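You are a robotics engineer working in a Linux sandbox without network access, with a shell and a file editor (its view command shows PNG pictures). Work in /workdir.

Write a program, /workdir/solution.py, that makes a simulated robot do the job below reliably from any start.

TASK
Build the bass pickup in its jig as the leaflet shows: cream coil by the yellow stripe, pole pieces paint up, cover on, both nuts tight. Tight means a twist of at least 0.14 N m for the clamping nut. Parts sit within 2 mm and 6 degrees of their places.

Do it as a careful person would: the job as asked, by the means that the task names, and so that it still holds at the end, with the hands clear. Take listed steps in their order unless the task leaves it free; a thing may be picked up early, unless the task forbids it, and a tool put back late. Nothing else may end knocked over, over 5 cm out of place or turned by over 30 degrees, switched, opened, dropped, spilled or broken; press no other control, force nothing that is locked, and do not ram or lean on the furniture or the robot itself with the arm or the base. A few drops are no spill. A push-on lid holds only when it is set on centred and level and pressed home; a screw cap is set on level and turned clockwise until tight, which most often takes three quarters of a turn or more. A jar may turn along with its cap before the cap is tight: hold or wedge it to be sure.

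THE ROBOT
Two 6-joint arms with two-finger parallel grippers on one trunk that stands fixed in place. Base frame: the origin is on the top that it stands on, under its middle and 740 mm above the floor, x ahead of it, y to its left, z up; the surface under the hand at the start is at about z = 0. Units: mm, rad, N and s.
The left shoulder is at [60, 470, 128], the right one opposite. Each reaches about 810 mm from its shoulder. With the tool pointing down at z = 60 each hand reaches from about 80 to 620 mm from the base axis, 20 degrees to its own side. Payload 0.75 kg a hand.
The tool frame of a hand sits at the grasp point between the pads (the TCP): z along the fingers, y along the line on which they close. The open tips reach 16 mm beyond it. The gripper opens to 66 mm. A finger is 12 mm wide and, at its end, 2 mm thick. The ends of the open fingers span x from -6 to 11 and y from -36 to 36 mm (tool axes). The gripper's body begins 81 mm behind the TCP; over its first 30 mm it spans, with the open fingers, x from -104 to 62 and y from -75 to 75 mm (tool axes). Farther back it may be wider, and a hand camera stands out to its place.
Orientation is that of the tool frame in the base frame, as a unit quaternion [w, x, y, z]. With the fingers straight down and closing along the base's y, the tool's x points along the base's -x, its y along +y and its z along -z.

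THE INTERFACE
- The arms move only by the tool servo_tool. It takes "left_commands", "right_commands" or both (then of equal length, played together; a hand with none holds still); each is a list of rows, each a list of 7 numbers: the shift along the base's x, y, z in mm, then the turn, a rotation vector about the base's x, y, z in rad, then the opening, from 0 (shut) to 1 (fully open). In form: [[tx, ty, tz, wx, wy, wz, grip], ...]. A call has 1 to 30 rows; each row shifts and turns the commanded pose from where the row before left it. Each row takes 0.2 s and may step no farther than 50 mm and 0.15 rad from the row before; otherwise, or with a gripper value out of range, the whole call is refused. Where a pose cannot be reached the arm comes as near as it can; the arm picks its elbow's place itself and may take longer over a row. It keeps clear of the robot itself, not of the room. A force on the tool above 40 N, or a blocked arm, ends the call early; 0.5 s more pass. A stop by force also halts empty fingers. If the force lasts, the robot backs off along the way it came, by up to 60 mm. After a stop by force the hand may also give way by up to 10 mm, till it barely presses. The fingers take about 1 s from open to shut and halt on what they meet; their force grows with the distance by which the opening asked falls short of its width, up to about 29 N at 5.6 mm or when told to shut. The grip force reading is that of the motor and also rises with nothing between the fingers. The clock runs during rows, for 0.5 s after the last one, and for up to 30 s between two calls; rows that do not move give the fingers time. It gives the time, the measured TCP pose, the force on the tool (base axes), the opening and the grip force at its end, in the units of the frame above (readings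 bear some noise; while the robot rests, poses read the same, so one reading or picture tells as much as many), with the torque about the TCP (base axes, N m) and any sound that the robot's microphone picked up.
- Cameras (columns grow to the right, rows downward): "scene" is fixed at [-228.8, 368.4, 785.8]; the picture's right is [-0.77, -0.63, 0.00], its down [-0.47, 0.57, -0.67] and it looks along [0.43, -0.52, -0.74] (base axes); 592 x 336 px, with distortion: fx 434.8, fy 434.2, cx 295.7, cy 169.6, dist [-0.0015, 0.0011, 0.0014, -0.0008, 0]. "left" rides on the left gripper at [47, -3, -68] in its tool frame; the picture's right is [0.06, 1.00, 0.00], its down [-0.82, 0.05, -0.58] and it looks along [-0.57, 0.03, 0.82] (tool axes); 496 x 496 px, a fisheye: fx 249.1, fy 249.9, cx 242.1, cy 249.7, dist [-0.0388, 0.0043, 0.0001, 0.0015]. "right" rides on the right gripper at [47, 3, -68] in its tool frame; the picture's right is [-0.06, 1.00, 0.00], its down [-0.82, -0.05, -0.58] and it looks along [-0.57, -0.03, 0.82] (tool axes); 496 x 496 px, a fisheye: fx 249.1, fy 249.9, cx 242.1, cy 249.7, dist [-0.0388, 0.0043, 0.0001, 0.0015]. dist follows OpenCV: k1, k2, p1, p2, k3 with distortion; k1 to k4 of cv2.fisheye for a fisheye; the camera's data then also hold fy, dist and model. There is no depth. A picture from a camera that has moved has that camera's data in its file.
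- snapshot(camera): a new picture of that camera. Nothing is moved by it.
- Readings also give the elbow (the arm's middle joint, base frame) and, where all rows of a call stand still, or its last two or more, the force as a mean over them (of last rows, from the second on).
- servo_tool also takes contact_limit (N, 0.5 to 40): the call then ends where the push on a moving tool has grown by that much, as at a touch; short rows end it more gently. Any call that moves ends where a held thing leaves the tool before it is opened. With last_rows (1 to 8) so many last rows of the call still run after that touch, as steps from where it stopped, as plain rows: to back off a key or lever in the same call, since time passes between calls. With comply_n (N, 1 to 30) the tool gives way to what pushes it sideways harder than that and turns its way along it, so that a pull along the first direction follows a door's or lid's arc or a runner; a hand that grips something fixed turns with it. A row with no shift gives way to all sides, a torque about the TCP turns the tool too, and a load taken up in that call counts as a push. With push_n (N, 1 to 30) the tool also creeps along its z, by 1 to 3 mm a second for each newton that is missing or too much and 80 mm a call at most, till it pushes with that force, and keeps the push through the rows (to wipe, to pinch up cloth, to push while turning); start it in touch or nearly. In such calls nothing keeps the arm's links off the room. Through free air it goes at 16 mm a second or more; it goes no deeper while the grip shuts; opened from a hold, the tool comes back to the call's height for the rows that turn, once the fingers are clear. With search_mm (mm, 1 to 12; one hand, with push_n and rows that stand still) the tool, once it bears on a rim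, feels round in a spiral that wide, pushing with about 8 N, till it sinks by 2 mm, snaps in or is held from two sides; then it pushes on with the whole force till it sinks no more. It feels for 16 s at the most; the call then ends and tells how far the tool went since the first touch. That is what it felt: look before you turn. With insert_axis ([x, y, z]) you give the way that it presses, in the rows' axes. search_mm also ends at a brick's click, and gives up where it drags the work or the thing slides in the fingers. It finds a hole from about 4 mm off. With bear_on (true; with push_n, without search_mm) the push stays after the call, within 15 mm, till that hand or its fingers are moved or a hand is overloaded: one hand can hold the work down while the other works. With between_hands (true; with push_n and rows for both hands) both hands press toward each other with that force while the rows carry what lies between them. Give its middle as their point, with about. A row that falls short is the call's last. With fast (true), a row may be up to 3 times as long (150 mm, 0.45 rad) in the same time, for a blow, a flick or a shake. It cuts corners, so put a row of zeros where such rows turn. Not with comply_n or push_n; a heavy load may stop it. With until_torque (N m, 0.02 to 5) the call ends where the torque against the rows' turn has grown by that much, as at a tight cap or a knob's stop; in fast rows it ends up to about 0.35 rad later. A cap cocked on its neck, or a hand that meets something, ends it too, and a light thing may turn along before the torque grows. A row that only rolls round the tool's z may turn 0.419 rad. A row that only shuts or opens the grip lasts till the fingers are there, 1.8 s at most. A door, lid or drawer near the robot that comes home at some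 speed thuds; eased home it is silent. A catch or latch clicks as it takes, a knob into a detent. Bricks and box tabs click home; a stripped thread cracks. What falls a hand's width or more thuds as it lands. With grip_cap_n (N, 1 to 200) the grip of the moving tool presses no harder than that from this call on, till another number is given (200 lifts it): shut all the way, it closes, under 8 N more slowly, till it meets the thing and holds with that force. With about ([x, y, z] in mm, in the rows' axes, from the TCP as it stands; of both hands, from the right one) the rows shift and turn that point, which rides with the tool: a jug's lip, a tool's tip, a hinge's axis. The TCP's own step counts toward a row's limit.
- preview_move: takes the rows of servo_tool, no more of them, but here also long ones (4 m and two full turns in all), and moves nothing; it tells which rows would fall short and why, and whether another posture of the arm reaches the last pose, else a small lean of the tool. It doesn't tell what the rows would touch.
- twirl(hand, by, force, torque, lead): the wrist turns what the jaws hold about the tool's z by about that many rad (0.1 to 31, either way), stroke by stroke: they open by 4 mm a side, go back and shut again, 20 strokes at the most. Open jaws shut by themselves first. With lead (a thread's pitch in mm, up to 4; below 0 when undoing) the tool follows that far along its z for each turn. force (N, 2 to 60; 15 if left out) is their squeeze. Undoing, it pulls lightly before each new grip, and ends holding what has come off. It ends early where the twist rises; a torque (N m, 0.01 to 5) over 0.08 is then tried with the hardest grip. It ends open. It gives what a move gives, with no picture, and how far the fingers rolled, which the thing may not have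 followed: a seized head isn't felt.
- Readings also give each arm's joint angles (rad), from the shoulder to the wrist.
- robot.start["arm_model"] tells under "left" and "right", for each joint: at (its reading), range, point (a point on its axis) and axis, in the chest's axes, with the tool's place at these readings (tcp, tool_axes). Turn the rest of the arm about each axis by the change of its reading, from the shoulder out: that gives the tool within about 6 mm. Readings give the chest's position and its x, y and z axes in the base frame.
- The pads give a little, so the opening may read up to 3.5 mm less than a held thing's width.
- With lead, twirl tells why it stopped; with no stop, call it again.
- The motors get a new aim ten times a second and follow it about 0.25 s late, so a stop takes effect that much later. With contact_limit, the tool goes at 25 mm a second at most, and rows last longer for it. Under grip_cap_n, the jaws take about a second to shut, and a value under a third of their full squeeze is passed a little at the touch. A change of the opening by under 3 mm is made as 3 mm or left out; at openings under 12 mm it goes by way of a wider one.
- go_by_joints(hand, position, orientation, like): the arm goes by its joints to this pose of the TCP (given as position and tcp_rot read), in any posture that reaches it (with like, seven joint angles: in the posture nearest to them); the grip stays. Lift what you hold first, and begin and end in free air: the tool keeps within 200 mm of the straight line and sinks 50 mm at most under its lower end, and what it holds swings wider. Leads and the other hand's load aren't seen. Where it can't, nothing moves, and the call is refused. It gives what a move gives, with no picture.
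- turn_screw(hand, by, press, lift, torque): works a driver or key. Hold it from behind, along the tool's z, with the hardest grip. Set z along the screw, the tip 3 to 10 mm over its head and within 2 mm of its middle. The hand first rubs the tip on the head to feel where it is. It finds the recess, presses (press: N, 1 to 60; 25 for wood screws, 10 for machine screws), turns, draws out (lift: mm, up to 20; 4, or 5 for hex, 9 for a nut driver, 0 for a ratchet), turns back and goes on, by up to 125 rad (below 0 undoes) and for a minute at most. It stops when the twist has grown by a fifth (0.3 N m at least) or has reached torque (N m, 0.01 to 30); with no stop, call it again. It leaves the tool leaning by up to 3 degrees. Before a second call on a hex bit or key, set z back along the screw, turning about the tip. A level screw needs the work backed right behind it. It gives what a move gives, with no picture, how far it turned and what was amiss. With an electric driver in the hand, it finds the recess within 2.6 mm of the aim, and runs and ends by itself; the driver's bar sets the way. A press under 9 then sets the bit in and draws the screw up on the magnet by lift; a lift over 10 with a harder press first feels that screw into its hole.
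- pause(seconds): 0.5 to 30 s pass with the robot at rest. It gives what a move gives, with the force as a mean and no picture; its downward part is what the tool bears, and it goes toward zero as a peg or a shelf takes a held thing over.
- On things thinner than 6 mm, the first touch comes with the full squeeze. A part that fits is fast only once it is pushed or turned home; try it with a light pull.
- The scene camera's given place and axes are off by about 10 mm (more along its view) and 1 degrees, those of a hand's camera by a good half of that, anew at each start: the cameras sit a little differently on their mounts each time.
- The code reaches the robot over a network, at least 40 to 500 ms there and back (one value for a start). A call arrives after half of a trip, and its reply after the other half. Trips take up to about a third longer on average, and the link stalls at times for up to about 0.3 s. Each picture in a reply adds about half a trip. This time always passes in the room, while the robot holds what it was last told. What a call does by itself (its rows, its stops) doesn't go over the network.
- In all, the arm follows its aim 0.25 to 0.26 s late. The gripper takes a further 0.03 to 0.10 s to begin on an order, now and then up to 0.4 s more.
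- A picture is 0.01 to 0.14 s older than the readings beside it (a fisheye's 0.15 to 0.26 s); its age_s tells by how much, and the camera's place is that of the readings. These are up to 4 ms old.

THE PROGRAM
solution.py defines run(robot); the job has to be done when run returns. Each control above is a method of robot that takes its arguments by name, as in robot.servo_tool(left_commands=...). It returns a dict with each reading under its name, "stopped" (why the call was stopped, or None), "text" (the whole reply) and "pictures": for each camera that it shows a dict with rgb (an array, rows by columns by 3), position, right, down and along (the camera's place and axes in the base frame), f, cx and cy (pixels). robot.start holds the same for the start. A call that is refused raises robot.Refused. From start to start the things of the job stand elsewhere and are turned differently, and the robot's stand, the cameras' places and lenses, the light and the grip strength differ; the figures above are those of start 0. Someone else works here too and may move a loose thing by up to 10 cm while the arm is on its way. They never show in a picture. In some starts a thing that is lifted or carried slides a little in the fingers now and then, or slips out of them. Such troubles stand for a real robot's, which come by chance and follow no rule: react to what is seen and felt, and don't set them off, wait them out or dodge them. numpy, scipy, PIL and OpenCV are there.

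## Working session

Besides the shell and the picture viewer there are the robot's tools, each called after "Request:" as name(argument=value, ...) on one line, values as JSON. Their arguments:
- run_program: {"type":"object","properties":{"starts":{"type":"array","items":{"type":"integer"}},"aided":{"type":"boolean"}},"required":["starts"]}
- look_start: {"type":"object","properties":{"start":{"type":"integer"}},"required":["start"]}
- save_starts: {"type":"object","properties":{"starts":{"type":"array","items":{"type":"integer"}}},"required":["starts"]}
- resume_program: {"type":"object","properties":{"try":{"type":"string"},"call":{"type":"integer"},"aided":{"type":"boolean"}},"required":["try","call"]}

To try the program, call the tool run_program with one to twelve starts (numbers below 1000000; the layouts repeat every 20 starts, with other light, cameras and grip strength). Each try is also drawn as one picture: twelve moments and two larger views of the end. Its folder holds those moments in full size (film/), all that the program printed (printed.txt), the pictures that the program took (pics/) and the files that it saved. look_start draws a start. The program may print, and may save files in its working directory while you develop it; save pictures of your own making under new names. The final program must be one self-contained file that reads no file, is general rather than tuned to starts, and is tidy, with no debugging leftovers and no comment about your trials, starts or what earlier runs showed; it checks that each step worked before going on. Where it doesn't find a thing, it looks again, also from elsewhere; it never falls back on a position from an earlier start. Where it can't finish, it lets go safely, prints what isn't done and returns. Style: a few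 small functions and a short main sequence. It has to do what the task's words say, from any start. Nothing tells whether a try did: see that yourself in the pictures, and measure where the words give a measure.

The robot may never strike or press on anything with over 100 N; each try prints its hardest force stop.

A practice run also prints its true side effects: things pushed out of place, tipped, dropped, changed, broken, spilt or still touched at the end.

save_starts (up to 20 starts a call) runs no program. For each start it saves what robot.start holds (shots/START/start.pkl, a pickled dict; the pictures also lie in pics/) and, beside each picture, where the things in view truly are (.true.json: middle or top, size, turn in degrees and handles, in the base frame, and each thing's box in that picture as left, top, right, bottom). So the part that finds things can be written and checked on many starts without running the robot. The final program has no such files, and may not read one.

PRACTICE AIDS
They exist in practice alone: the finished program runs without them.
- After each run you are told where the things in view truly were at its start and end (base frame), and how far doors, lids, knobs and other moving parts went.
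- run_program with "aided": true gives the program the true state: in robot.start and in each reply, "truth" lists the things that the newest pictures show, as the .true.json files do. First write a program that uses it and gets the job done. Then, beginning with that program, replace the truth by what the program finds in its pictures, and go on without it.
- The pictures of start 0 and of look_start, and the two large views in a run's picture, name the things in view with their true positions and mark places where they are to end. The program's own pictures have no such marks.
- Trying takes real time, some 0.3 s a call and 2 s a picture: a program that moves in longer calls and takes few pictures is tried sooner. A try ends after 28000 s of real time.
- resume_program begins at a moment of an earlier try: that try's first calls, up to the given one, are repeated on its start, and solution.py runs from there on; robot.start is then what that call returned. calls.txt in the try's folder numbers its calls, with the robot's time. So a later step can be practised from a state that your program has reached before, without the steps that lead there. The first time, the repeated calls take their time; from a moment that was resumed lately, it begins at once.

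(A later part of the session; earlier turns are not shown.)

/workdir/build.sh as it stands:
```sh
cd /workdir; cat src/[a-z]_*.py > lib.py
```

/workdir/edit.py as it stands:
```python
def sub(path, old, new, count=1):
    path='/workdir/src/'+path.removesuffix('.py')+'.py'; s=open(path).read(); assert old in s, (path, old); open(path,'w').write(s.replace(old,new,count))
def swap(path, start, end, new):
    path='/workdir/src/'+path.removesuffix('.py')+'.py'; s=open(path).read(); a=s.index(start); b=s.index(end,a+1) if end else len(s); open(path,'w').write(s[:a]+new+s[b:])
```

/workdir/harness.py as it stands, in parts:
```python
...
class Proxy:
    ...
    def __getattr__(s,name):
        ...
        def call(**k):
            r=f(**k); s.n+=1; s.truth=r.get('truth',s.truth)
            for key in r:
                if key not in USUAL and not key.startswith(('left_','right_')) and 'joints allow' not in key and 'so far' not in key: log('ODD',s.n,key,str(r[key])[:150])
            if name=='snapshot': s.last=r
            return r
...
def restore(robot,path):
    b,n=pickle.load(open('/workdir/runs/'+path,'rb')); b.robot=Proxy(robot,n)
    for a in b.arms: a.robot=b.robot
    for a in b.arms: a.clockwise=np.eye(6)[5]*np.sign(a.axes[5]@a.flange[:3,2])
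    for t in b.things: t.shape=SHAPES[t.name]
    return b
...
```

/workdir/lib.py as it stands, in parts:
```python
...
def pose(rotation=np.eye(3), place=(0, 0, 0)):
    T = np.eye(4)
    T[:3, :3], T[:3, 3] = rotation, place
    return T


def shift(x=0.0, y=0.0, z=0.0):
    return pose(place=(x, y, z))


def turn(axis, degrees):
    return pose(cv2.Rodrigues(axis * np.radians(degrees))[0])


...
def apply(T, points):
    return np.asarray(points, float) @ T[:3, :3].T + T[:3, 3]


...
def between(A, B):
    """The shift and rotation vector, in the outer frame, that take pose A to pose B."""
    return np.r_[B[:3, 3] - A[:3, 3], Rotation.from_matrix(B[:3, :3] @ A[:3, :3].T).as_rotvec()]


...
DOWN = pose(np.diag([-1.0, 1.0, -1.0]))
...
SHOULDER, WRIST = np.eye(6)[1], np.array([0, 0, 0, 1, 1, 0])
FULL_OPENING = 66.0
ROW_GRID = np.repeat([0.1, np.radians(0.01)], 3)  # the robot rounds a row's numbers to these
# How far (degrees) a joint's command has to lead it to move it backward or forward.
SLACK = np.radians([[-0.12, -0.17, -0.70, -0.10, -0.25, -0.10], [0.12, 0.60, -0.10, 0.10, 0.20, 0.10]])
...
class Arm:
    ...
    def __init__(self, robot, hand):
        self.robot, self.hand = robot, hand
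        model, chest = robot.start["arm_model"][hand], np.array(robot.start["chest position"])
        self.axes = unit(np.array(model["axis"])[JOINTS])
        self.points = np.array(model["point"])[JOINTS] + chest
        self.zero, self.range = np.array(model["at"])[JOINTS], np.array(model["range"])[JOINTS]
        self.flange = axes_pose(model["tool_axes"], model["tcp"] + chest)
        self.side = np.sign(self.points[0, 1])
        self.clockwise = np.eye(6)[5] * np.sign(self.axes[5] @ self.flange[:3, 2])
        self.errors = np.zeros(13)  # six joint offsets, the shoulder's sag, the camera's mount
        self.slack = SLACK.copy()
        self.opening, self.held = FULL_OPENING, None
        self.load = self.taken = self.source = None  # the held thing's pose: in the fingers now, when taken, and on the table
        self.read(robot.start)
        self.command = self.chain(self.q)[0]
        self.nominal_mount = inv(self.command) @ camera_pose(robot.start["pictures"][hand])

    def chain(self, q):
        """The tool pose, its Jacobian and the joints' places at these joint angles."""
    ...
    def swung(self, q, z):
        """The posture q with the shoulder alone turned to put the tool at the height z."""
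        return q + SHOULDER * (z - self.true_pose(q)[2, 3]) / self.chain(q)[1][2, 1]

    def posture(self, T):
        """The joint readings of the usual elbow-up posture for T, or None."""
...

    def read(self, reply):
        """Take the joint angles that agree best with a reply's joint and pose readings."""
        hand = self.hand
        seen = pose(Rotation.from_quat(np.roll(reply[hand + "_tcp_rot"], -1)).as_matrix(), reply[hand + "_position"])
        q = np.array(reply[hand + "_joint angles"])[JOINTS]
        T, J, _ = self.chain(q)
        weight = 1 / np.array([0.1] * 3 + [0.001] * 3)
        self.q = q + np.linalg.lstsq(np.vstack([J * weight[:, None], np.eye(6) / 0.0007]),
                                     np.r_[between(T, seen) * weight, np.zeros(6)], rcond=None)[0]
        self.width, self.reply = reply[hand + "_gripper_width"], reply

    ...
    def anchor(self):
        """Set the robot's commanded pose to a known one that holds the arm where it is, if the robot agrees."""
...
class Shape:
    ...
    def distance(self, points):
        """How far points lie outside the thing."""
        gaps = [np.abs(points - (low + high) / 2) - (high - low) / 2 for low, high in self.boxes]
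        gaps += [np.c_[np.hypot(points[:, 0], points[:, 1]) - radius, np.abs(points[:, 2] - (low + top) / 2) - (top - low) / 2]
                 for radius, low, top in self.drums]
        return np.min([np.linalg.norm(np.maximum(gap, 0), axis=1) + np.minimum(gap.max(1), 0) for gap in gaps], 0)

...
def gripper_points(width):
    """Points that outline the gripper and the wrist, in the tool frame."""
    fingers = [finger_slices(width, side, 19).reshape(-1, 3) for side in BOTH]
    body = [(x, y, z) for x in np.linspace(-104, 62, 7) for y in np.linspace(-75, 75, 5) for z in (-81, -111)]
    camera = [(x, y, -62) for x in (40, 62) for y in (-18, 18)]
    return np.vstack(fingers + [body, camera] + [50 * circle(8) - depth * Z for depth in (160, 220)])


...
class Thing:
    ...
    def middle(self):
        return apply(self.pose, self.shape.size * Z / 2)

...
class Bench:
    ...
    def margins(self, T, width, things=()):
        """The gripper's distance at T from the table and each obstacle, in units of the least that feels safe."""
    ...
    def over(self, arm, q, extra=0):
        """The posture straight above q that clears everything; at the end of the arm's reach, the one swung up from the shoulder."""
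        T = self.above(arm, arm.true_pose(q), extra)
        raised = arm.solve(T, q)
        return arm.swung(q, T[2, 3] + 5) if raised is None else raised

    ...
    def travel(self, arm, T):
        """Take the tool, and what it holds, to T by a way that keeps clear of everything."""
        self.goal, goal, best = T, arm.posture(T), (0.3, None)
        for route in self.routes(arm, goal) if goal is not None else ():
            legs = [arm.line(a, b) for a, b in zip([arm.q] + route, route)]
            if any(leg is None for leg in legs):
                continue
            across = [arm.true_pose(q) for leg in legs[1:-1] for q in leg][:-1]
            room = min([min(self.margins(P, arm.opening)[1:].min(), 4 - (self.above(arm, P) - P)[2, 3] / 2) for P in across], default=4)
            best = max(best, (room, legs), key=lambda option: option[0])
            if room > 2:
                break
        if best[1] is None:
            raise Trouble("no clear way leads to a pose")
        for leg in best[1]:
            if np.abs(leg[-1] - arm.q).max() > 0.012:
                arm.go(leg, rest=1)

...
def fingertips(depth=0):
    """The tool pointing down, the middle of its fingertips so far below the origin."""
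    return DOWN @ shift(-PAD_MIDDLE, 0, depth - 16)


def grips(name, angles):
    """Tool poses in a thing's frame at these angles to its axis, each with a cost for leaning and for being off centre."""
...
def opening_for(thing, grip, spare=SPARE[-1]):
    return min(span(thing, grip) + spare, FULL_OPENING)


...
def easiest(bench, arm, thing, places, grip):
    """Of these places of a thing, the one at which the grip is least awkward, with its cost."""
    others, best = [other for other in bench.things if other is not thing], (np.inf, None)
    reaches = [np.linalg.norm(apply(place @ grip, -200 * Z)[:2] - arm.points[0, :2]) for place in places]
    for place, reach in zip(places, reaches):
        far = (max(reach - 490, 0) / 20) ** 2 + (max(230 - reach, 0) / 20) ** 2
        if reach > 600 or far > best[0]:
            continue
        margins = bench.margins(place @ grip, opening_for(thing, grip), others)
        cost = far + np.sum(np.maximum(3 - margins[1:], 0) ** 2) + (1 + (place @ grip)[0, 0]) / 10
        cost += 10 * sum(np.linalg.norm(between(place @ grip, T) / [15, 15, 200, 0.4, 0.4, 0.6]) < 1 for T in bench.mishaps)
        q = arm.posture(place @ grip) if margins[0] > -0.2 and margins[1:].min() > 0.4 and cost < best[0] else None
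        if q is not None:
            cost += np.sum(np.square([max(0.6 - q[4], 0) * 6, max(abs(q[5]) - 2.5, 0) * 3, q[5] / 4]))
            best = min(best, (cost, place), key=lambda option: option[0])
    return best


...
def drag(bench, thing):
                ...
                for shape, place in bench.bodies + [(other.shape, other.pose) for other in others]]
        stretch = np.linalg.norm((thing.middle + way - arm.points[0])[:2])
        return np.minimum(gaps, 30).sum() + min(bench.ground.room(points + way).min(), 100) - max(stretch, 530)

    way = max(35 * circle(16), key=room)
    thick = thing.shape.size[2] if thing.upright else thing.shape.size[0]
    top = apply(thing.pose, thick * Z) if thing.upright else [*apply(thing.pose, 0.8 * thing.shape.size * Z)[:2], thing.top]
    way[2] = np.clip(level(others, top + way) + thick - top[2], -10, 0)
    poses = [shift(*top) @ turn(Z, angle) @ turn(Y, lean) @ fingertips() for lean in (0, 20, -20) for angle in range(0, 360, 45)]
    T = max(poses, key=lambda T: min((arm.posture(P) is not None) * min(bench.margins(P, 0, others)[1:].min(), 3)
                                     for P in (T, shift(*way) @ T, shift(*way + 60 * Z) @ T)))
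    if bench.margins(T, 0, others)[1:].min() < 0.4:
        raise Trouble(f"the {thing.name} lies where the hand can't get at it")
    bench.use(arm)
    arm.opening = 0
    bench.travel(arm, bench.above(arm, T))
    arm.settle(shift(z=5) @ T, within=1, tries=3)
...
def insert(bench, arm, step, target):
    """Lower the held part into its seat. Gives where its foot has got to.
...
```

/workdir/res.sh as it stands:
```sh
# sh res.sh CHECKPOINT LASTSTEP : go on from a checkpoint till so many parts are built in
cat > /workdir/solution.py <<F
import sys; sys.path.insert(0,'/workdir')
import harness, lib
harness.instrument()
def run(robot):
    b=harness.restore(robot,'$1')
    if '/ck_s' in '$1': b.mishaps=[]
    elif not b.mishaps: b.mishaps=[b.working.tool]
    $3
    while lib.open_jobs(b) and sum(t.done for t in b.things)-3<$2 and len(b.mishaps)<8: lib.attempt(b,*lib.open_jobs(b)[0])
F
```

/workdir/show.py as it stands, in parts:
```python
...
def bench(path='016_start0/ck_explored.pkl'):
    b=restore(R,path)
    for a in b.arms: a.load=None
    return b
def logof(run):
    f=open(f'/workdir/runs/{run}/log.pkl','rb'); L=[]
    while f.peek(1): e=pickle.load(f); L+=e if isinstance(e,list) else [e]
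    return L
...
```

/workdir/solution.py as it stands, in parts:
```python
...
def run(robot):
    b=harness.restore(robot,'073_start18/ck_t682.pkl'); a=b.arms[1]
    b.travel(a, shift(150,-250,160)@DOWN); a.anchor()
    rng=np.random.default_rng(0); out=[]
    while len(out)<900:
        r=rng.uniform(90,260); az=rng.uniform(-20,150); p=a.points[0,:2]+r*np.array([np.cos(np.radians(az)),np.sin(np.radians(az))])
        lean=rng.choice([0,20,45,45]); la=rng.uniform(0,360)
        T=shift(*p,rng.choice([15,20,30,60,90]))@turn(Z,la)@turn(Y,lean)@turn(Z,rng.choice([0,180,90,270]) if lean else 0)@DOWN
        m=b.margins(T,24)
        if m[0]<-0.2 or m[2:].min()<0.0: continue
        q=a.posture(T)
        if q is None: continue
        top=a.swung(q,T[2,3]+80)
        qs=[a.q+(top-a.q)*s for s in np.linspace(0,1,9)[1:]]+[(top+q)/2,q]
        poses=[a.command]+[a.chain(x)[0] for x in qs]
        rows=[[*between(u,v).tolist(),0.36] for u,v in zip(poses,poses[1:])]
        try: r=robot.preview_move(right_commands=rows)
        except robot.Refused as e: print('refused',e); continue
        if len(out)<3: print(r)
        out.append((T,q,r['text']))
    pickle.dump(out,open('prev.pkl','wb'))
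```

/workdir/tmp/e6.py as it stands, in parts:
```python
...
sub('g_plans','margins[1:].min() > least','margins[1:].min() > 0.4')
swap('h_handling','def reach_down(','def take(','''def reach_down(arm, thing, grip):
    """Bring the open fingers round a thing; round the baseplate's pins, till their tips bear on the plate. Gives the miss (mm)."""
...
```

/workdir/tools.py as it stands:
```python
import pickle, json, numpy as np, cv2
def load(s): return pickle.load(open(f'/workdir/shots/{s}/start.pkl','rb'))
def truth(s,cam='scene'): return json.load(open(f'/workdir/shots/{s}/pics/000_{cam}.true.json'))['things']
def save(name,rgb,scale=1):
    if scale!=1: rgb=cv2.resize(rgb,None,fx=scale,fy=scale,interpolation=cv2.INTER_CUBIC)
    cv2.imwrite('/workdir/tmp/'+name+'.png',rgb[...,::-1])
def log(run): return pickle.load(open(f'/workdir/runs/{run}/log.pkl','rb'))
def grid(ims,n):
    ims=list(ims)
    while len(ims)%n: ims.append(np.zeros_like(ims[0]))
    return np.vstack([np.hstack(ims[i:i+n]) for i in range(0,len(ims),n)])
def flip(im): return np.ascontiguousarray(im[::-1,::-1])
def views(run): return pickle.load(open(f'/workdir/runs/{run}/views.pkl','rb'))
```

```bash
cd /workdir; cat > tmp/a.py <<'E'
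import sys; sys.path.insert(0,'/workdir')
from show import *
import re,collections
b=bench('073_start18/ck_t682.pkl'); a=b.arms[1]
D=pickle.load(open('runs/077_start18/prev.pkl','rb'))
print(collections.Counter(re.sub(r'[-\d.]+','#',t)[:150] for _,_,t in D).most_common(12))
bad=[d for d in D if 'row 10' in d[2]]
print(len(bad))
for T,q,t in bad[:6]: print(q,T[:3,3],t)
E
python tmp/a.py
```

```text
[('every row is in reach', 859), ("right hand would fall short: row # (row #: the arm would meet the robot's body; short by # mm and # rad; no clear posture reaches the last pose from h", 39), ("right hand would fall short: row # (row #: the arm would meet the robot's body; short by # mm and # rad; another posture of the arm reaches the last p", 1), ("right hand would fall short: row #, # (row #: the arm would meet the robot's body; short by # mm and # rad; no clear posture reaches the last pose fro", 1)]
40
[ 0.25  0.    2.66  0.92  1.   -2.53] [ 180.7  -300.54   20.  ] right hand would fall short: row 10 (row 10: the arm would meet the robot's body; short by 14.0 mm and 0.07 rad; no clear posture reaches the last pose from here; it does with the tool turned by [-0.227, -0.122, 0.017] rad about the base axes)
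[-0.14 -0.21  2.64 -0.15  1.04  1.36] [ 182.99 -513.02   20.  ] right hand would fall short: row 10 (row 10: the arm would meet the robot's body; short by 38.0 mm and 0.227 rad; no clear posture reaches the last pose from here)
[ 2.48 -0.32  2.68 -0.01  0.78 -0.81] [ -75.82 -361.93   20.  ] right hand would fall short: row 10 (row 10: the arm would meet the robot's body; short by 9.0 mm and 0.035 rad; no clear posture reaches the last pose from here; it does with the tool turned by [-0.157, -0.209, 0.0] rad about the base axes)
[ 2.2   0.04  2.37  0.29  1.46 -1.23] [ -70.9  -387.68   60.  ] right hand would fall short: row 10 (row 10: the arm would meet the robot's body; short by 13.0 mm and 0.07 rad; no clear posture reaches the last pose from here; it does with the tool turned by [-0.332, -0.314, 0.244] rad about the base axes)
[ 1.67 -0.23  2.66 -0.4   0.92 -0.74] [ 106.16 -312.33   20.  ] right hand would fall short: row 10 (row 10: the arm would meet the robot's body; short by 11.0 mm and 0.052 rad; no clear posture reaches the last pose from here; it does with the tool turned by [-0.244, -0.087, -0.07] rad about the base axes)
[-0.4   0.06  2.61  0.5   1.17  0.38] [ 192.59 -428.17   15.  ] right hand would fall short: row 10 (row 10: the arm would meet the robot's body; short by 39.0 mm and 0.244 rad; no clear posture reaches the last pose from here; it does with the tool turned by [-0.07, 0.175, 0.175] rad about the base axes)
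```

```bash
cd /workdir; cat > tmp/a.py <<'E'
import sys; sys.path.insert(0,'/workdir')
from show import *
import re,collections
b=bench('073_start18/ck_t682.pkl'); a=b.arms[1]
D=pickle.load(open('runs/077_start18/prev.pkl','rb'))
bad=np.array(['row 10' in d[2] or '9, 10' in d[2] for d in D])
Ts=np.array([a.chain(q)[0] for _,q,_ in D])
M=np.array([b.margins(T,24)[2:] for T,_,_ in D]); m=M.min(1)
for lo,hi in [(0,.4),(.4,1),(1,1.5),(1.5,2),(2,2.5),(2.5,3),(3,4),(4,99)]:
    s=(m>=lo)&(m<hi); print(lo,hi,s.sum(),bad[s].sum())
res=[]
for sx in range(-120,80,10):
  for sz in range(-260,0,10):
    P=Ts[:,:3,:3]@np.array([sx,0,sz])+Ts[:,:3,3]
    for top in (80,128,190,260):
        d=np.hypot(np.linalg.norm(P[:,:2]-a.points[0,:2],axis=1),np.maximum(P[:,2]-top,0))
        o=np.argsort(d); err=np.cumsum(~bad[o])+(bad.sum()-np.cumsum(bad[o])); k=err.argmin()
        res.append((err[k],sx,sz,top,d[o[k]]))
print(sorted(res)[:8])
for (T,q,t),mm,bb in zip(D,M,bad):
    if bb:
        l=apply(inv(T),[*a.points[0,:2],100]); print(q,T[:3,3].round(),mm.round(1),l.round(),re.findall(r'short by ([\d.]+)',t))
E
python tmp/a.py
```

```text
0 0.4 51 11
0.4 1 77 8
1 1.5 74 10
1.5 2 68 4
2 2.5 58 5
2.5 3 60 0
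3 4 132 2
4 99 380 1
[(np.int64(28), -10, -40, 80, np.float64(149.4985514657726)), (np.int64(28), 0, -20, 80, np.float64(139.17863722022585)), (np.int64(29), -10, -30, 80, np.float64(146.97207362169848)), (np.int64(29), -10, -30, 128, np.float64(146.10560403066933)), (np.int64(29), -10, -30, 190, np.float64(146.10560403066933)), (np.int64(29), -10, -30, 260, np.float64(146.10560403066933)), (np.int64(29), 0, -10, 80, np.float64(133.1780227298257)), (np.int64(29), 0, -10, 128, np.float64(132.27719485084242))]
[ 0.25  0.    2.66  0.92  1.   -2.53] [ 181. -301.   20.] [17.5 18.  30.8  0.7] [   3.  190. -116.] ['14.0']
[-0.14 -0.21  2.64 -0.15  1.04  1.36] [ 183. -513.   20.] [19.2 19.6 32.8  0.1] [  67. -132.  -37.] ['38.0']
[ 2.48 -0.32  2.68 -0.01  0.78 -0.81] [ -76. -362.   20.] [12.5 11.3 27.6  0.5] [112. 133. -80.] ['9.0']
[ 2.2   0.04  2.37  0.29  1.46 -1.23] [ -71. -388.   60.] [ 7.9  7.  22.9  4.5] [114. 102.  46.] ['13.0']
[ 1.67 -0.23  2.66 -0.4   0.92 -0.74] [ 106. -312.   20.] [ 9.1  8.5 24.3  1.2] [ 48. 163. -68.] ['11.0']
[-0.4   0.06  2.61  0.5   1.17  0.38] [ 193. -428.   15.] [21.9 22.5 35.9  0.3] [  75. -138.  -45.] ['39.0']
[ 1.21 -0.01  2.61 -0.64  1.18 -0.38] [ 205. -397.   30.] [ 8.8  9.3 23.4  0. ] [ 45. 162. -54.] ['16.0']
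[ 2.53 -0.36  2.66 -0.01  0.83  0.24] [ -81. -370.   30.] [12.9 11.5 27.9  1.3] [170. -31. -70.] ['33.0']
[ 1.73 -0.13  2.44 -0.07  1.61 -1.57] [  55. -367.   90.] [ 7.3  6.3 22.2  0.9] [-19.  79.  64.] ['21.0']
[ 0.54 -0.07  2.37  0.03  1.62  0.11] [ 160. -400.   90.] [15.3 15.6 27.1  2.3] [ 92. -18.  78.] ['9.0']
[ 2.77  0.03  2.36 -0.2   1.07 -0.31] [-126. -361.   20.] [14.2 12.7 28.5  2.5] [191. 127. -16.] ['7.0']
[-0.38 -0.16  2.58  0.06  1.05 -1.36] [ 196. -512.   20.] [21.3 21.7 35.1  2.2] [ 41. 155. -29.] ['10.0']
[ 2.54 -0.15  2.52 -0.01  0.77 -1.13] [-123. -342.   20.] [12.2 10.7 27.   2. ] [ 83. 207. -80.] ['4.0']
[-0.35 -0.14  2.45  0.3   1.56  0.39] [ 187. -452.   90.] [23.1 23.4 36.3  2.1] [  59. -105.   45.] ['6.0']
[ 2.58 -0.29  2.71 -0.48  0.84  2.15] [ -36. -328.   20.] [13.3 12.1 28.4  0.4] [   8. -167.  -88.] ['33.0']
[-0.09  0.    2.43  0.23  1.46  1.85] [ 186. -435.   60.] [21.1 21.6 33.7  3.1] [-85. -99.  43.] ['9.0']
[-0.43  0.07  2.5   0.22  1.33 -1.33] [ 178. -475.   30.] [23.  23.6 36.5  1.9] [ 79. 112.  13.] ['32.0']
[ 2.18 -0.22  2.6  -0.17  1.09  1.31] [   5. -341.   30.] [10.2  8.9 25.2  0.3] [  81. -132.  -27.] ['14.0']
[-0.62 -0.08  2.7   0.61  1.17 -1.09] [ 198. -438.   30.] [22.2 22.7 36.8  0.1] [140.  35. -64.] ['9.0']
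[0.26 0.03 2.55 0.57 1.21 0.48] [ 161. -337.   30.] [17.7 18.2 30.3  1.2] [  60. -166.  -39.] ['4.0']
[0.2  0.06 2.57 0.51 1.19 0.41] [ 158. -357.   20.] [18.  18.6 30.8  0.4] [  76. -147.  -37.] ['8.0']
[ 2.41 -0.19  2.56 -0.01  0.77  2.56] [ -96. -327.   20.] [11.5  9.9 26.3  1. ] [-169. -126.  -80.] ['4.0']
[ 0.28  0.05  2.53  0.44  1.26 -2.75] [ 153. -358.   30.] [17.4 18.  29.9  0. ] [-83. 138. -16.] ['4.0']
[ 2.58 -0.42  2.7  -0.01  0.85 -1.75] [ -74. -384.   30.] [13.3 12.1 28.5  0.3] [-38. 155. -70.] ['36.0']
[ 2.24  0.05  2.53 -0.32  1.31  1.4 ] [  41. -350.   30.] [ 8.9  8.3 24.1  0.7] [  98. -100.    1.] ['30.0']
[ 2.53 -0.38  2.67 -0.01  0.84 -0.04] [ -78. -372.   30.] [13.  11.7 28.1  1.2] [168.  17. -70.] ['42.0']
[ 2.79  0.21  2.28 -0.21  1.42 -0.11] [ -83. -374.   30.] [14.1 13.3 28.3  1.1] [156.  83.  57.] ['38.0']
[ 2.96 -0.36  2.8  -1.23  0.75  0.59] [-113. -305.   60.] [16.2 15.5 31.7  0.4] [ 131.  113. -170.] ['4.0']
[ 0.24  0.12  2.49  0.27  1.29 -2.88] [ 162. -392.   20.] [17.7 18.3 30.   0.6] [-119.   93.    6.] ['15.0']
[ 2.91  0.04  2.38 -0.34  1.45  2.9 ] [ -64. -375.   60.] [15.9 14.5 30.2  1.5] [ -98. -120.   42.] ['36.0']
[ 2.36 -0.46  2.77 -0.01  0.82 -0.08] [ -40. -369.   20.] [12.5 11.5 27.8  0.2] [140.  21. -80.] ['27.0']
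[-0.34  0.04  2.61  0.6   1.15  0.45] [ 208. -413.   20.] [21.7 22.2 35.7  1.5] [  58. -159.  -55.] ['32.0']
[ 1.53 -0.08  2.39  0.04  1.61  0.12] [  55. -354.   90.] [ 7.3  6.4 21.6  2.3] [ 88. -20.  74.] ['13.0']
[ 2.32 -0.1   2.41  0.1   1.61 -1.39] [ -32. -403.   90.] [ 9.8  8.3 24.4  1.7] [40. 83. 68.] ['16.0']
[-0.71 -0.03  2.47  0.28  1.44  1.9 ] [ 184. -502.   60.] [24.8 25.2 39.1  1.4] [-100.  -85.   29.] ['8.0']
[ 0.13 -0.43  2.76 -0.01  0.81  1.59] [ 205. -452.   20.] [17.  17.2 31.   0.2] [   5. -146.  -80.] ['16.0']
[ 1.02 -0.17  2.48  0.24  1.57  1.9 ] [  69. -362.   90.] [11.2 11.  24.1  1.1] [-82. -58.  44.] ['6.0']
[-0.21 -0.49  2.56 -0.06  1.41  1.51] [ 162. -502.   90.] [20.4 20.1 33.8  0.2] [  24. -102.   26.] ['11.0']
[-0.1  -0.02  2.45  0.11  1.48 -1.4 ] [ 171. -458.   60.] [20.9 21.4 33.6  3.4] [ 42. 101.  45.] ['38.0']
[ 1.75 -0.21  2.59 -0.06  1.11 -1.61] [  46. -336.   30.] [ 8.6  7.8 23.7  0.9] [-25. 149. -20.] ['4.0']
[ 0.54  0.07  2.5  -0.26  1.33 -1.7 ] [ 178. -455.   30.] [14.1 14.7 26.7  1.8] [-81. 112.  13.] ['24.0']
```

```bash
cd /workdir; cat > solution.py <<'F'
import sys; sys.path.insert(0,'/workdir')
import harness, lib, pickle
from lib import *
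def run(robot):
    b=harness.restore(robot,'073_start18/ck_t682.pkl'); a=b.arms[1]
    b.travel(a, shift(150,-100,160)@DOWN); a.anchor()
    thing=[t for t in b.things if t.kind=='blue' and not t.done][0]
    def pv(q):
        t=robot.preview_move(right_commands=[[*between(a.command,a.chain(q)[0]).tolist(),0.36]])['text']
        return 'NO' if 'no clear' in t else 'other' if 'another' in t else 'ok' if 'every' in t else t
    def test(tag,T,w):
        m=b.margins(T,w); q=a.posture(T)
        if q is None or m[0]<-0.2 or m[1:].min()<0.2: return
        print(tag,q.round(2),m[1:].min().round(1),pv(q),pv(b.over(a,q)),pv(a.swung(q,T[2,3]+50)))
    for cost,g in grips('pole',(0,180)): test(f'grip {cost} {(thing.pose@g)[:3,2].round(2)}',thing.pose@g,opening_for(thing,g))
    for lean in (0,20,-20,40,-40):
        for angle in range(0,360,45): test(f'drag {lean} {angle}',shift(*thing.middle[:2],9) @ turn(Z, angle) @ turn(Y, lean) @ fingertips(),0)
F
```

```text
(no output)
```

Request:
resume_program(try="073_start18", call=682)

```text
start 18: the program ran to its end; ended at 1584 s after 27 calls; force stops 0; side effects: none; picture: runs/078_start18/film.png
truly, at the start (base frame, mm): pickup baseplate middle [83.0, 235.0, 18.0], turned -90.0 degrees; pickup coil middle [208.0, 132.0, 6.0], turned 140.0 degrees; pole piece middle [-7.0, -145.0, 10.0], turned 33.0 degrees; pole piece middle [72.0, -250.0, 14.0], turned -90.0 degrees; pole piece middle [57.0, -140.0, 10.0], turned -86.0 degrees; pole piece middle [275.0, -179.0, 10.0], turned -154.0 degrees; pickup coil middle [170.0, 357.0, 6.0], turned 95.0 degrees; pole piece middle [104.0, -145.0, 5.0], turned -169.0 degrees; pole piece middle [-4.0, -344.0, 10.0], turned -124.0 degrees; pole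 piece middle [-68.0, -267.0, 10.0], turned -85.0 degrees; pickup cover middle [341.0, 244.0, 10.0], turned -135.0 degrees; clamping nut middle [275.0, -132.0, 11.0], turned 50.0 degrees; clamping nut middle [217.0, -267.0, 11.0], turned 177.0 degrees; leaflet middle [440.0, -74.0, 133.0], turned -96.0 degrees
truly, at the end (base frame, mm): pickup baseplate middle [113.0, 0.0, 32.0], turned -90.0 degrees; pickup coil middle [96.0, 0.0, 36.0], turned 90.0 degrees; pole piece middle [-7.0, -145.0, 10.0], turned 33.0 degrees; pole piece middle [72.0, -250.0, 14.0], turned -90.0 degrees; pole piece middle [57.0, -140.0, 10.0], turned -86.0 degrees; pole piece middle [275.0, -179.0, 10.0], turned -154.0 degrees; pickup coil middle [129.0, 1.0, 36.0], turned -90.0 degrees; pole piece middle [131.0, -167.0, 10.0], turned -176.0 degrees; pole piece middle [-9.0, -358.0, 5.0], turned 170.0 degrees; pole piece middle [129.0, -28.0, 40.0], turned -19.0 degrees; pole piece middle [129.0, -9.0, 40.0], turned -14.0 degrees; pickup cover middle [341.0, 244.0, 10.0], turned -135.0 degrees; clamping nut middle [275.0, -132.0, 11.0], turned 50.0 degrees; clamping nut middle [217.0, -267.0, 11.0], turned 177.0 degrees; leaflet middle [440.0, -74.0, 133.0], turned -96.0 degrees
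grip 2 [-0.04 -0.34 -0.94] [ 1.9  -0.18  2.62  0.16  1.02  0.38] 0.9 NO ok ok
grip 0 [-0.08 -0.7  -0.71] [ 1.78  0.17  2.42  0.21  1.31 -2.91] 2.4 other other other
drag 20 90 [ 1.94 -0.19  2.6   0.12  1.06  0.33] 1.7 ok ok ok
drag 20 135 [ 2.22 -0.17  2.58 -0.07  1.07 -0.05] 0.7 ok ok ok
drag 40 45 [ 1.45 -0.    2.6   0.42  1.17  0.41] 0.4 NO NO ok
drag 40 90 [1.85 0.12 2.42 0.17 1.28 0.22] 3.4 ok ok ok
drag 40 135 [ 2.26  0.14  2.39 -0.09  1.3  -0.01] 2.8 ok ok ok
drag -40 270 [ 1.86  0.09  2.44  0.17  1.29 -2.92] 2.2 other other other
```

```bash
cd /workdir; cat runs/078_start18/printed.txt
```

```text
grip 2 [-0.04 -0.34 -0.94] [ 1.9  -0.18  2.62  0.16  1.02  0.38] 0.9 NO ok ok
grip 0 [-0.08 -0.7  -0.71] [ 1.78  0.17  2.42  0.21  1.31 -2.91] 2.4 other other other
drag 20 90 [ 1.94 -0.19  2.6   0.12  1.06  0.33] 1.7 ok ok ok
drag 20 135 [ 2.22 -0.17  2.58 -0.07  1.07 -0.05] 0.7 ok ok ok
drag 40 45 [ 1.45 -0.    2.6   0.42  1.17  0.41] 0.4 NO NO ok
drag 40 90 [1.85 0.12 2.42 0.17 1.28 0.22] 3.4 ok ok ok
drag 40 135 [ 2.26  0.14  2.39 -0.09  1.3  -0.01] 2.8 ok ok ok
drag -40 270 [ 1.86  0.09  2.44  0.17  1.29 -2.92] 2.2 other other other
```

```bash
cd /workdir; cat > tmp/a.py <<'E'
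import sys; sys.path.insert(0,'/workdir')
from show import *
import re,collections
from scipy.optimize import differential_evolution
b=bench('073_start18/ck_t682.pkl'); a=b.arms[1]
D=pickle.load(open('runs/077_start18/prev.pkl','rb'))
bad=np.array(['row 10' in d[2] or '9, 10' in d[2] for d in D])
short=np.array([float((re.findall(r'short by ([\d.]+)',d[2]) or [0])[-1]) for d in D])
Ts=np.array([a.chain(q)[0] for _,q,_ in D]); Ts[:,:2,3]-=a.points[0,:2]
def pts(P): return np.einsum('nij,kj->nki',Ts[:,:3,:3],P)+Ts[:,None,:3,3]
def cls(d):
    o=np.argsort(d); err=np.cumsum(~bad[o])+(bad.sum()-np.cumsum(bad[o])); k=err.argmin(); return err[k],round(d[o[k]],1)
base=b.bodies[3][0]
G=gripper_points(24.)
for name,P in [('all',G),('fingers',G[:152]),('body',G[152:]),('axis',np.array([[0,0,z] for z in range(-100,17,10)],float))]:
    d=base.distance(pts(P).reshape(-1,3)).reshape(len(D),-1).min(1); print(name,cls(d),np.sort(d[bad]).round())
# a fat finger capsule against a drum and a box
def f(x,ret=False):
    r0,r1,rad,top,bx,by,bz,rad2=x
    zs=np.linspace(16,-90,8); P=pts(np.c_[0*zs,0*zs,zs]); r=np.linspace(r0,r1,8)
    def drum(rad,top): return np.hypot(np.maximum(np.hypot(P[...,0],P[...,1])-rad,0),np.maximum(P[...,2]-top,0))
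    box=np.linalg.norm(np.maximum(np.abs(P-[-bx/2,0,0])-[bx/2,by,bz],0),axis=-1)
    d=(np.minimum(np.minimum(drum(rad,top),drum(rad2,200)),box)-r).min(1)
    if ret: return d
    return np.sum(np.log1p(np.exp(np.where(bad,d,-d)/3)))
r=differential_evolution(f,[(0,70),(0,110),(40,140),(10,200),(50,230),(20,110),(10,120),(20,100)],seed=0,maxiter=60,popsize=10); print(r.x.round(),r.fun,cls(f(r.x,True)))
E
python tmp/a.py
```

```text
all (np.int64(42), np.float64(-3.5)) [-1. -1. -0.  1.  1.  2.  3.  3.  3.  3.  3.  3.  4.  4.  4.  5.  5.  5.  5.  5.  5.  6.  6.  8.  8.  9.  9.  9. 10. 11. 12. 13. 14. 14. 16. 18. 18. 19. 24. 24. 27.]
fingers (np.int64(34), np.float64(3.9)) [-1.  1.  1.  2.  3.  3.  3.  3.  4.  4.  4.  4.  5.  5.  5.  6.  7.  8.  9.  9.  9. 10. 11. 11. 11. 12. 12. 13. 13. 14. 17. 18. 19. 22. 24. 24. 25. 26. 27. 27. 43.]
body (np.int64(42), np.float64(-3.5)) [-1. -0.  1.  3.  3.  5.  5.  5.  6.  6.  6.  6.  6.  8.  9. 12. 14. 14. 14. 15. 16. 16. 16. 18. 19. 20. 23. 24. 24. 24. 25. 28. 31. 35. 38. 39. 40. 44. 45. 47. 53.]
axis (np.int64(33), np.float64(16.3)) [ 2.  6.  8.  9. 12. 13. 16. 16. 16. 16. 21. 21. 21. 25. 26. 26. 30. 32. 33. 35. 36. 36. 37. 37. 39. 39. 42. 44. 44. 46. 47. 49. 51. 53. 58. 59. 61. 71. 78. 82. 89.]
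[ 34.  93.  87.  52. 172.  50.  53.  24.] 58.28711207759066 (np.int64(20), np.float64(-1.8))
```

```bash
cd /workdir; cat > tmp/e.py <<'E'
import sys; sys.path.insert(0,'/workdir')
from edit import *
sub('b_arm','''FULL_OPENING = 66.0
''','''FULL_OPENING = 66.0
FOLDED = 2.25  # the elbow's angle from which on the hand may come closer to the arm's foot than the robot allows
''')
sub('b_arm','''        self.read(robot.start)
''','''        self.verdicts = {}  # what the robot has said of folded postures
        self.read(robot.start)
''')
sub('b_arm','''    def read(self, reply):''','''    def preview(self, path):
        """What the robot says of a path on which the arm is folded up."""
        if max(q[2] for q in path) > FOLDED:
            poses = [self.command] + [self.chain(q)[0] for q in path[::-1 - len(path) // 30][::-1]]
            with contextlib.suppress(self.robot.Refused):
                rows = [[*between(a, b).tolist(), self.opening / FULL_OPENING] for a, b in zip(poses, poses[1:])]
                return self.robot.preview_move(**{self.hand + "_commands": rows})["text"]
        return ""

    def allowed(self, q):
        """Whether the robot lets the hand come to where this posture puts it."""
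        key = tuple(q.round(2))
        if key not in self.verdicts:
            self.verdicts[key] = "no clear posture" not in self.preview([q])
        return self.verdicts[key]

    def read(self, reply):''')
sub('f_bench','''            best = max(best, (room, legs), key=lambda option: option[0])
''','''            if room > best[0] and "would meet" in arm.preview([q for leg in legs for q in leg]):
                room = 0.31
            best = max(best, (room, legs), key=lambda option: option[0])
''')
sub('g_plans','''            best = min(best, (cost, place), key=lambda option: option[0])
''','''            if cost < best[0] and arm.allowed(q):
                best = cost, place
''')
sub('h_handling','for lean in (0, 20, -20) for angle in range(0, 360, 45)]','for lean in (0, 20, -20, 40) for angle in range(0, 360, 45)]')
E
python tmp/e.py; sh build.sh; sed -i 's/    for t in b.things: t.shape=SHAPES\[t.name\]/&\n    for a in b.arms: a.verdicts=getattr(a,"verdicts",{})/' harness.py
sed -i "s/if key not in USUAL and not key.startswith/if name!='preview_move' and key not in USUAL and not key.startswith/; s/            if name=='snapshot': s.last=r/&\n            if name=='preview_move' and 'every' not in r['text']: log('PREVIEW',r['text'][:200])/" harness.py; sed -n 6,20p harness.py;  sh res.sh 073_start18/ck_t682.pkl 6
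```

```text
class Proxy:
    def __init__(s,robot,n=0): s.robot=robot; s.start=robot.start; s.Refused=robot.Refused; s.n=n; s.truth=None; s.last=None
    def __getattr__(s,name):
        f=getattr(s.robot,name)
        def call(**k):
            r=f(**k); s.n+=1; s.truth=r.get('truth',s.truth)
            for key in r:
                if name!='preview_move' and key not in USUAL and not key.startswith(('left_','right_')) and 'joints allow' not in key and 'so far' not in key: log('ODD',s.n,key,str(r[key])[:150])
            if name=='snapshot': s.last=r
            if name=='preview_move' and 'every' not in r['text']: log('PREVIEW',r['text'][:200])
            return r
        return call
def checkpoint(b,name):
    r=b.robot; b.robot=None
    for a in b.arms: a.robot=None
```

Request:
resume_program(try="073_start18", call=682)

```text
start 18: the program ran to its end; ended at 2558 s after 638 calls; force stops 0; side effects: none; picture: runs/079_start18/film.png
truly, at the start (base frame, mm): pickup baseplate middle [83.0, 235.0, 18.0], turned -90.0 degrees; pickup coil middle [208.0, 132.0, 6.0], turned 140.0 degrees; pole piece middle [-7.0, -145.0, 10.0], turned 33.0 degrees; pole piece middle [72.0, -250.0, 14.0], turned -90.0 degrees; pole piece middle [57.0, -140.0, 10.0], turned -86.0 degrees; pole piece middle [275.0, -179.0, 10.0], turned -154.0 degrees; pickup coil middle [170.0, 357.0, 6.0], turned 95.0 degrees; pole piece middle [104.0, -145.0, 5.0], turned -169.0 degrees; pole piece middle [-4.0, -344.0, 10.0], turned -124.0 degrees; pole piece middle [-68.0, -267.0, 10.0], turned -85.0 degrees; pickup cover middle [341.0, 244.0, 10.0], turned -135.0 degrees; clamping nut middle [275.0, -132.0, 11.0], turned 50.0 degrees; clamping nut middle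 [217.0, -267.0, 11.0], turned 177.0 degrees; leaflet middle [440.0, -74.0, 133.0], turned -96.0 degrees
truly, at the end (base frame, mm): pickup baseplate middle [113.0, 0.0, 32.0], turned -90.0 degrees; pickup coil middle [96.0, 0.0, 36.0], turned 90.0 degrees; pole piece middle [-7.0, -145.0, 10.0], turned 33.0 degrees; pole piece middle [72.0, -250.0, 14.0], turned -90.0 degrees; pole piece middle [57.0, -140.0, 10.0], turned -86.0 degrees; pole piece middle [275.0, -179.0, 10.0], turned -154.0 degrees; pickup coil middle [129.0, 0.0, 36.0], turned -90.0 degrees; pole piece middle [129.0, 9.0, 40.0], turned 136.0 degrees; pole piece middle [4.0, -361.0, 5.0], turned 172.0 degrees; pole piece middle [129.0, -28.0, 40.0], turned -19.0 degrees; pole piece middle [129.0, -9.0, 40.0], turned -14.0 degrees; pickup cover middle [341.0, 244.0, 10.0], turned -135.0 degrees; clamping nut middle [275.0, -132.0, 11.0], turned 50.0 degrees; clamping nut middle [217.0, -267.0, 11.0], turned 177.0 degrees; leaflet middle [440.0, -74.0, 133.0], turned -96.0 degrees
Mishap on trying to fit a blue pole: right hand out of reach, approached as far as the arm can
```

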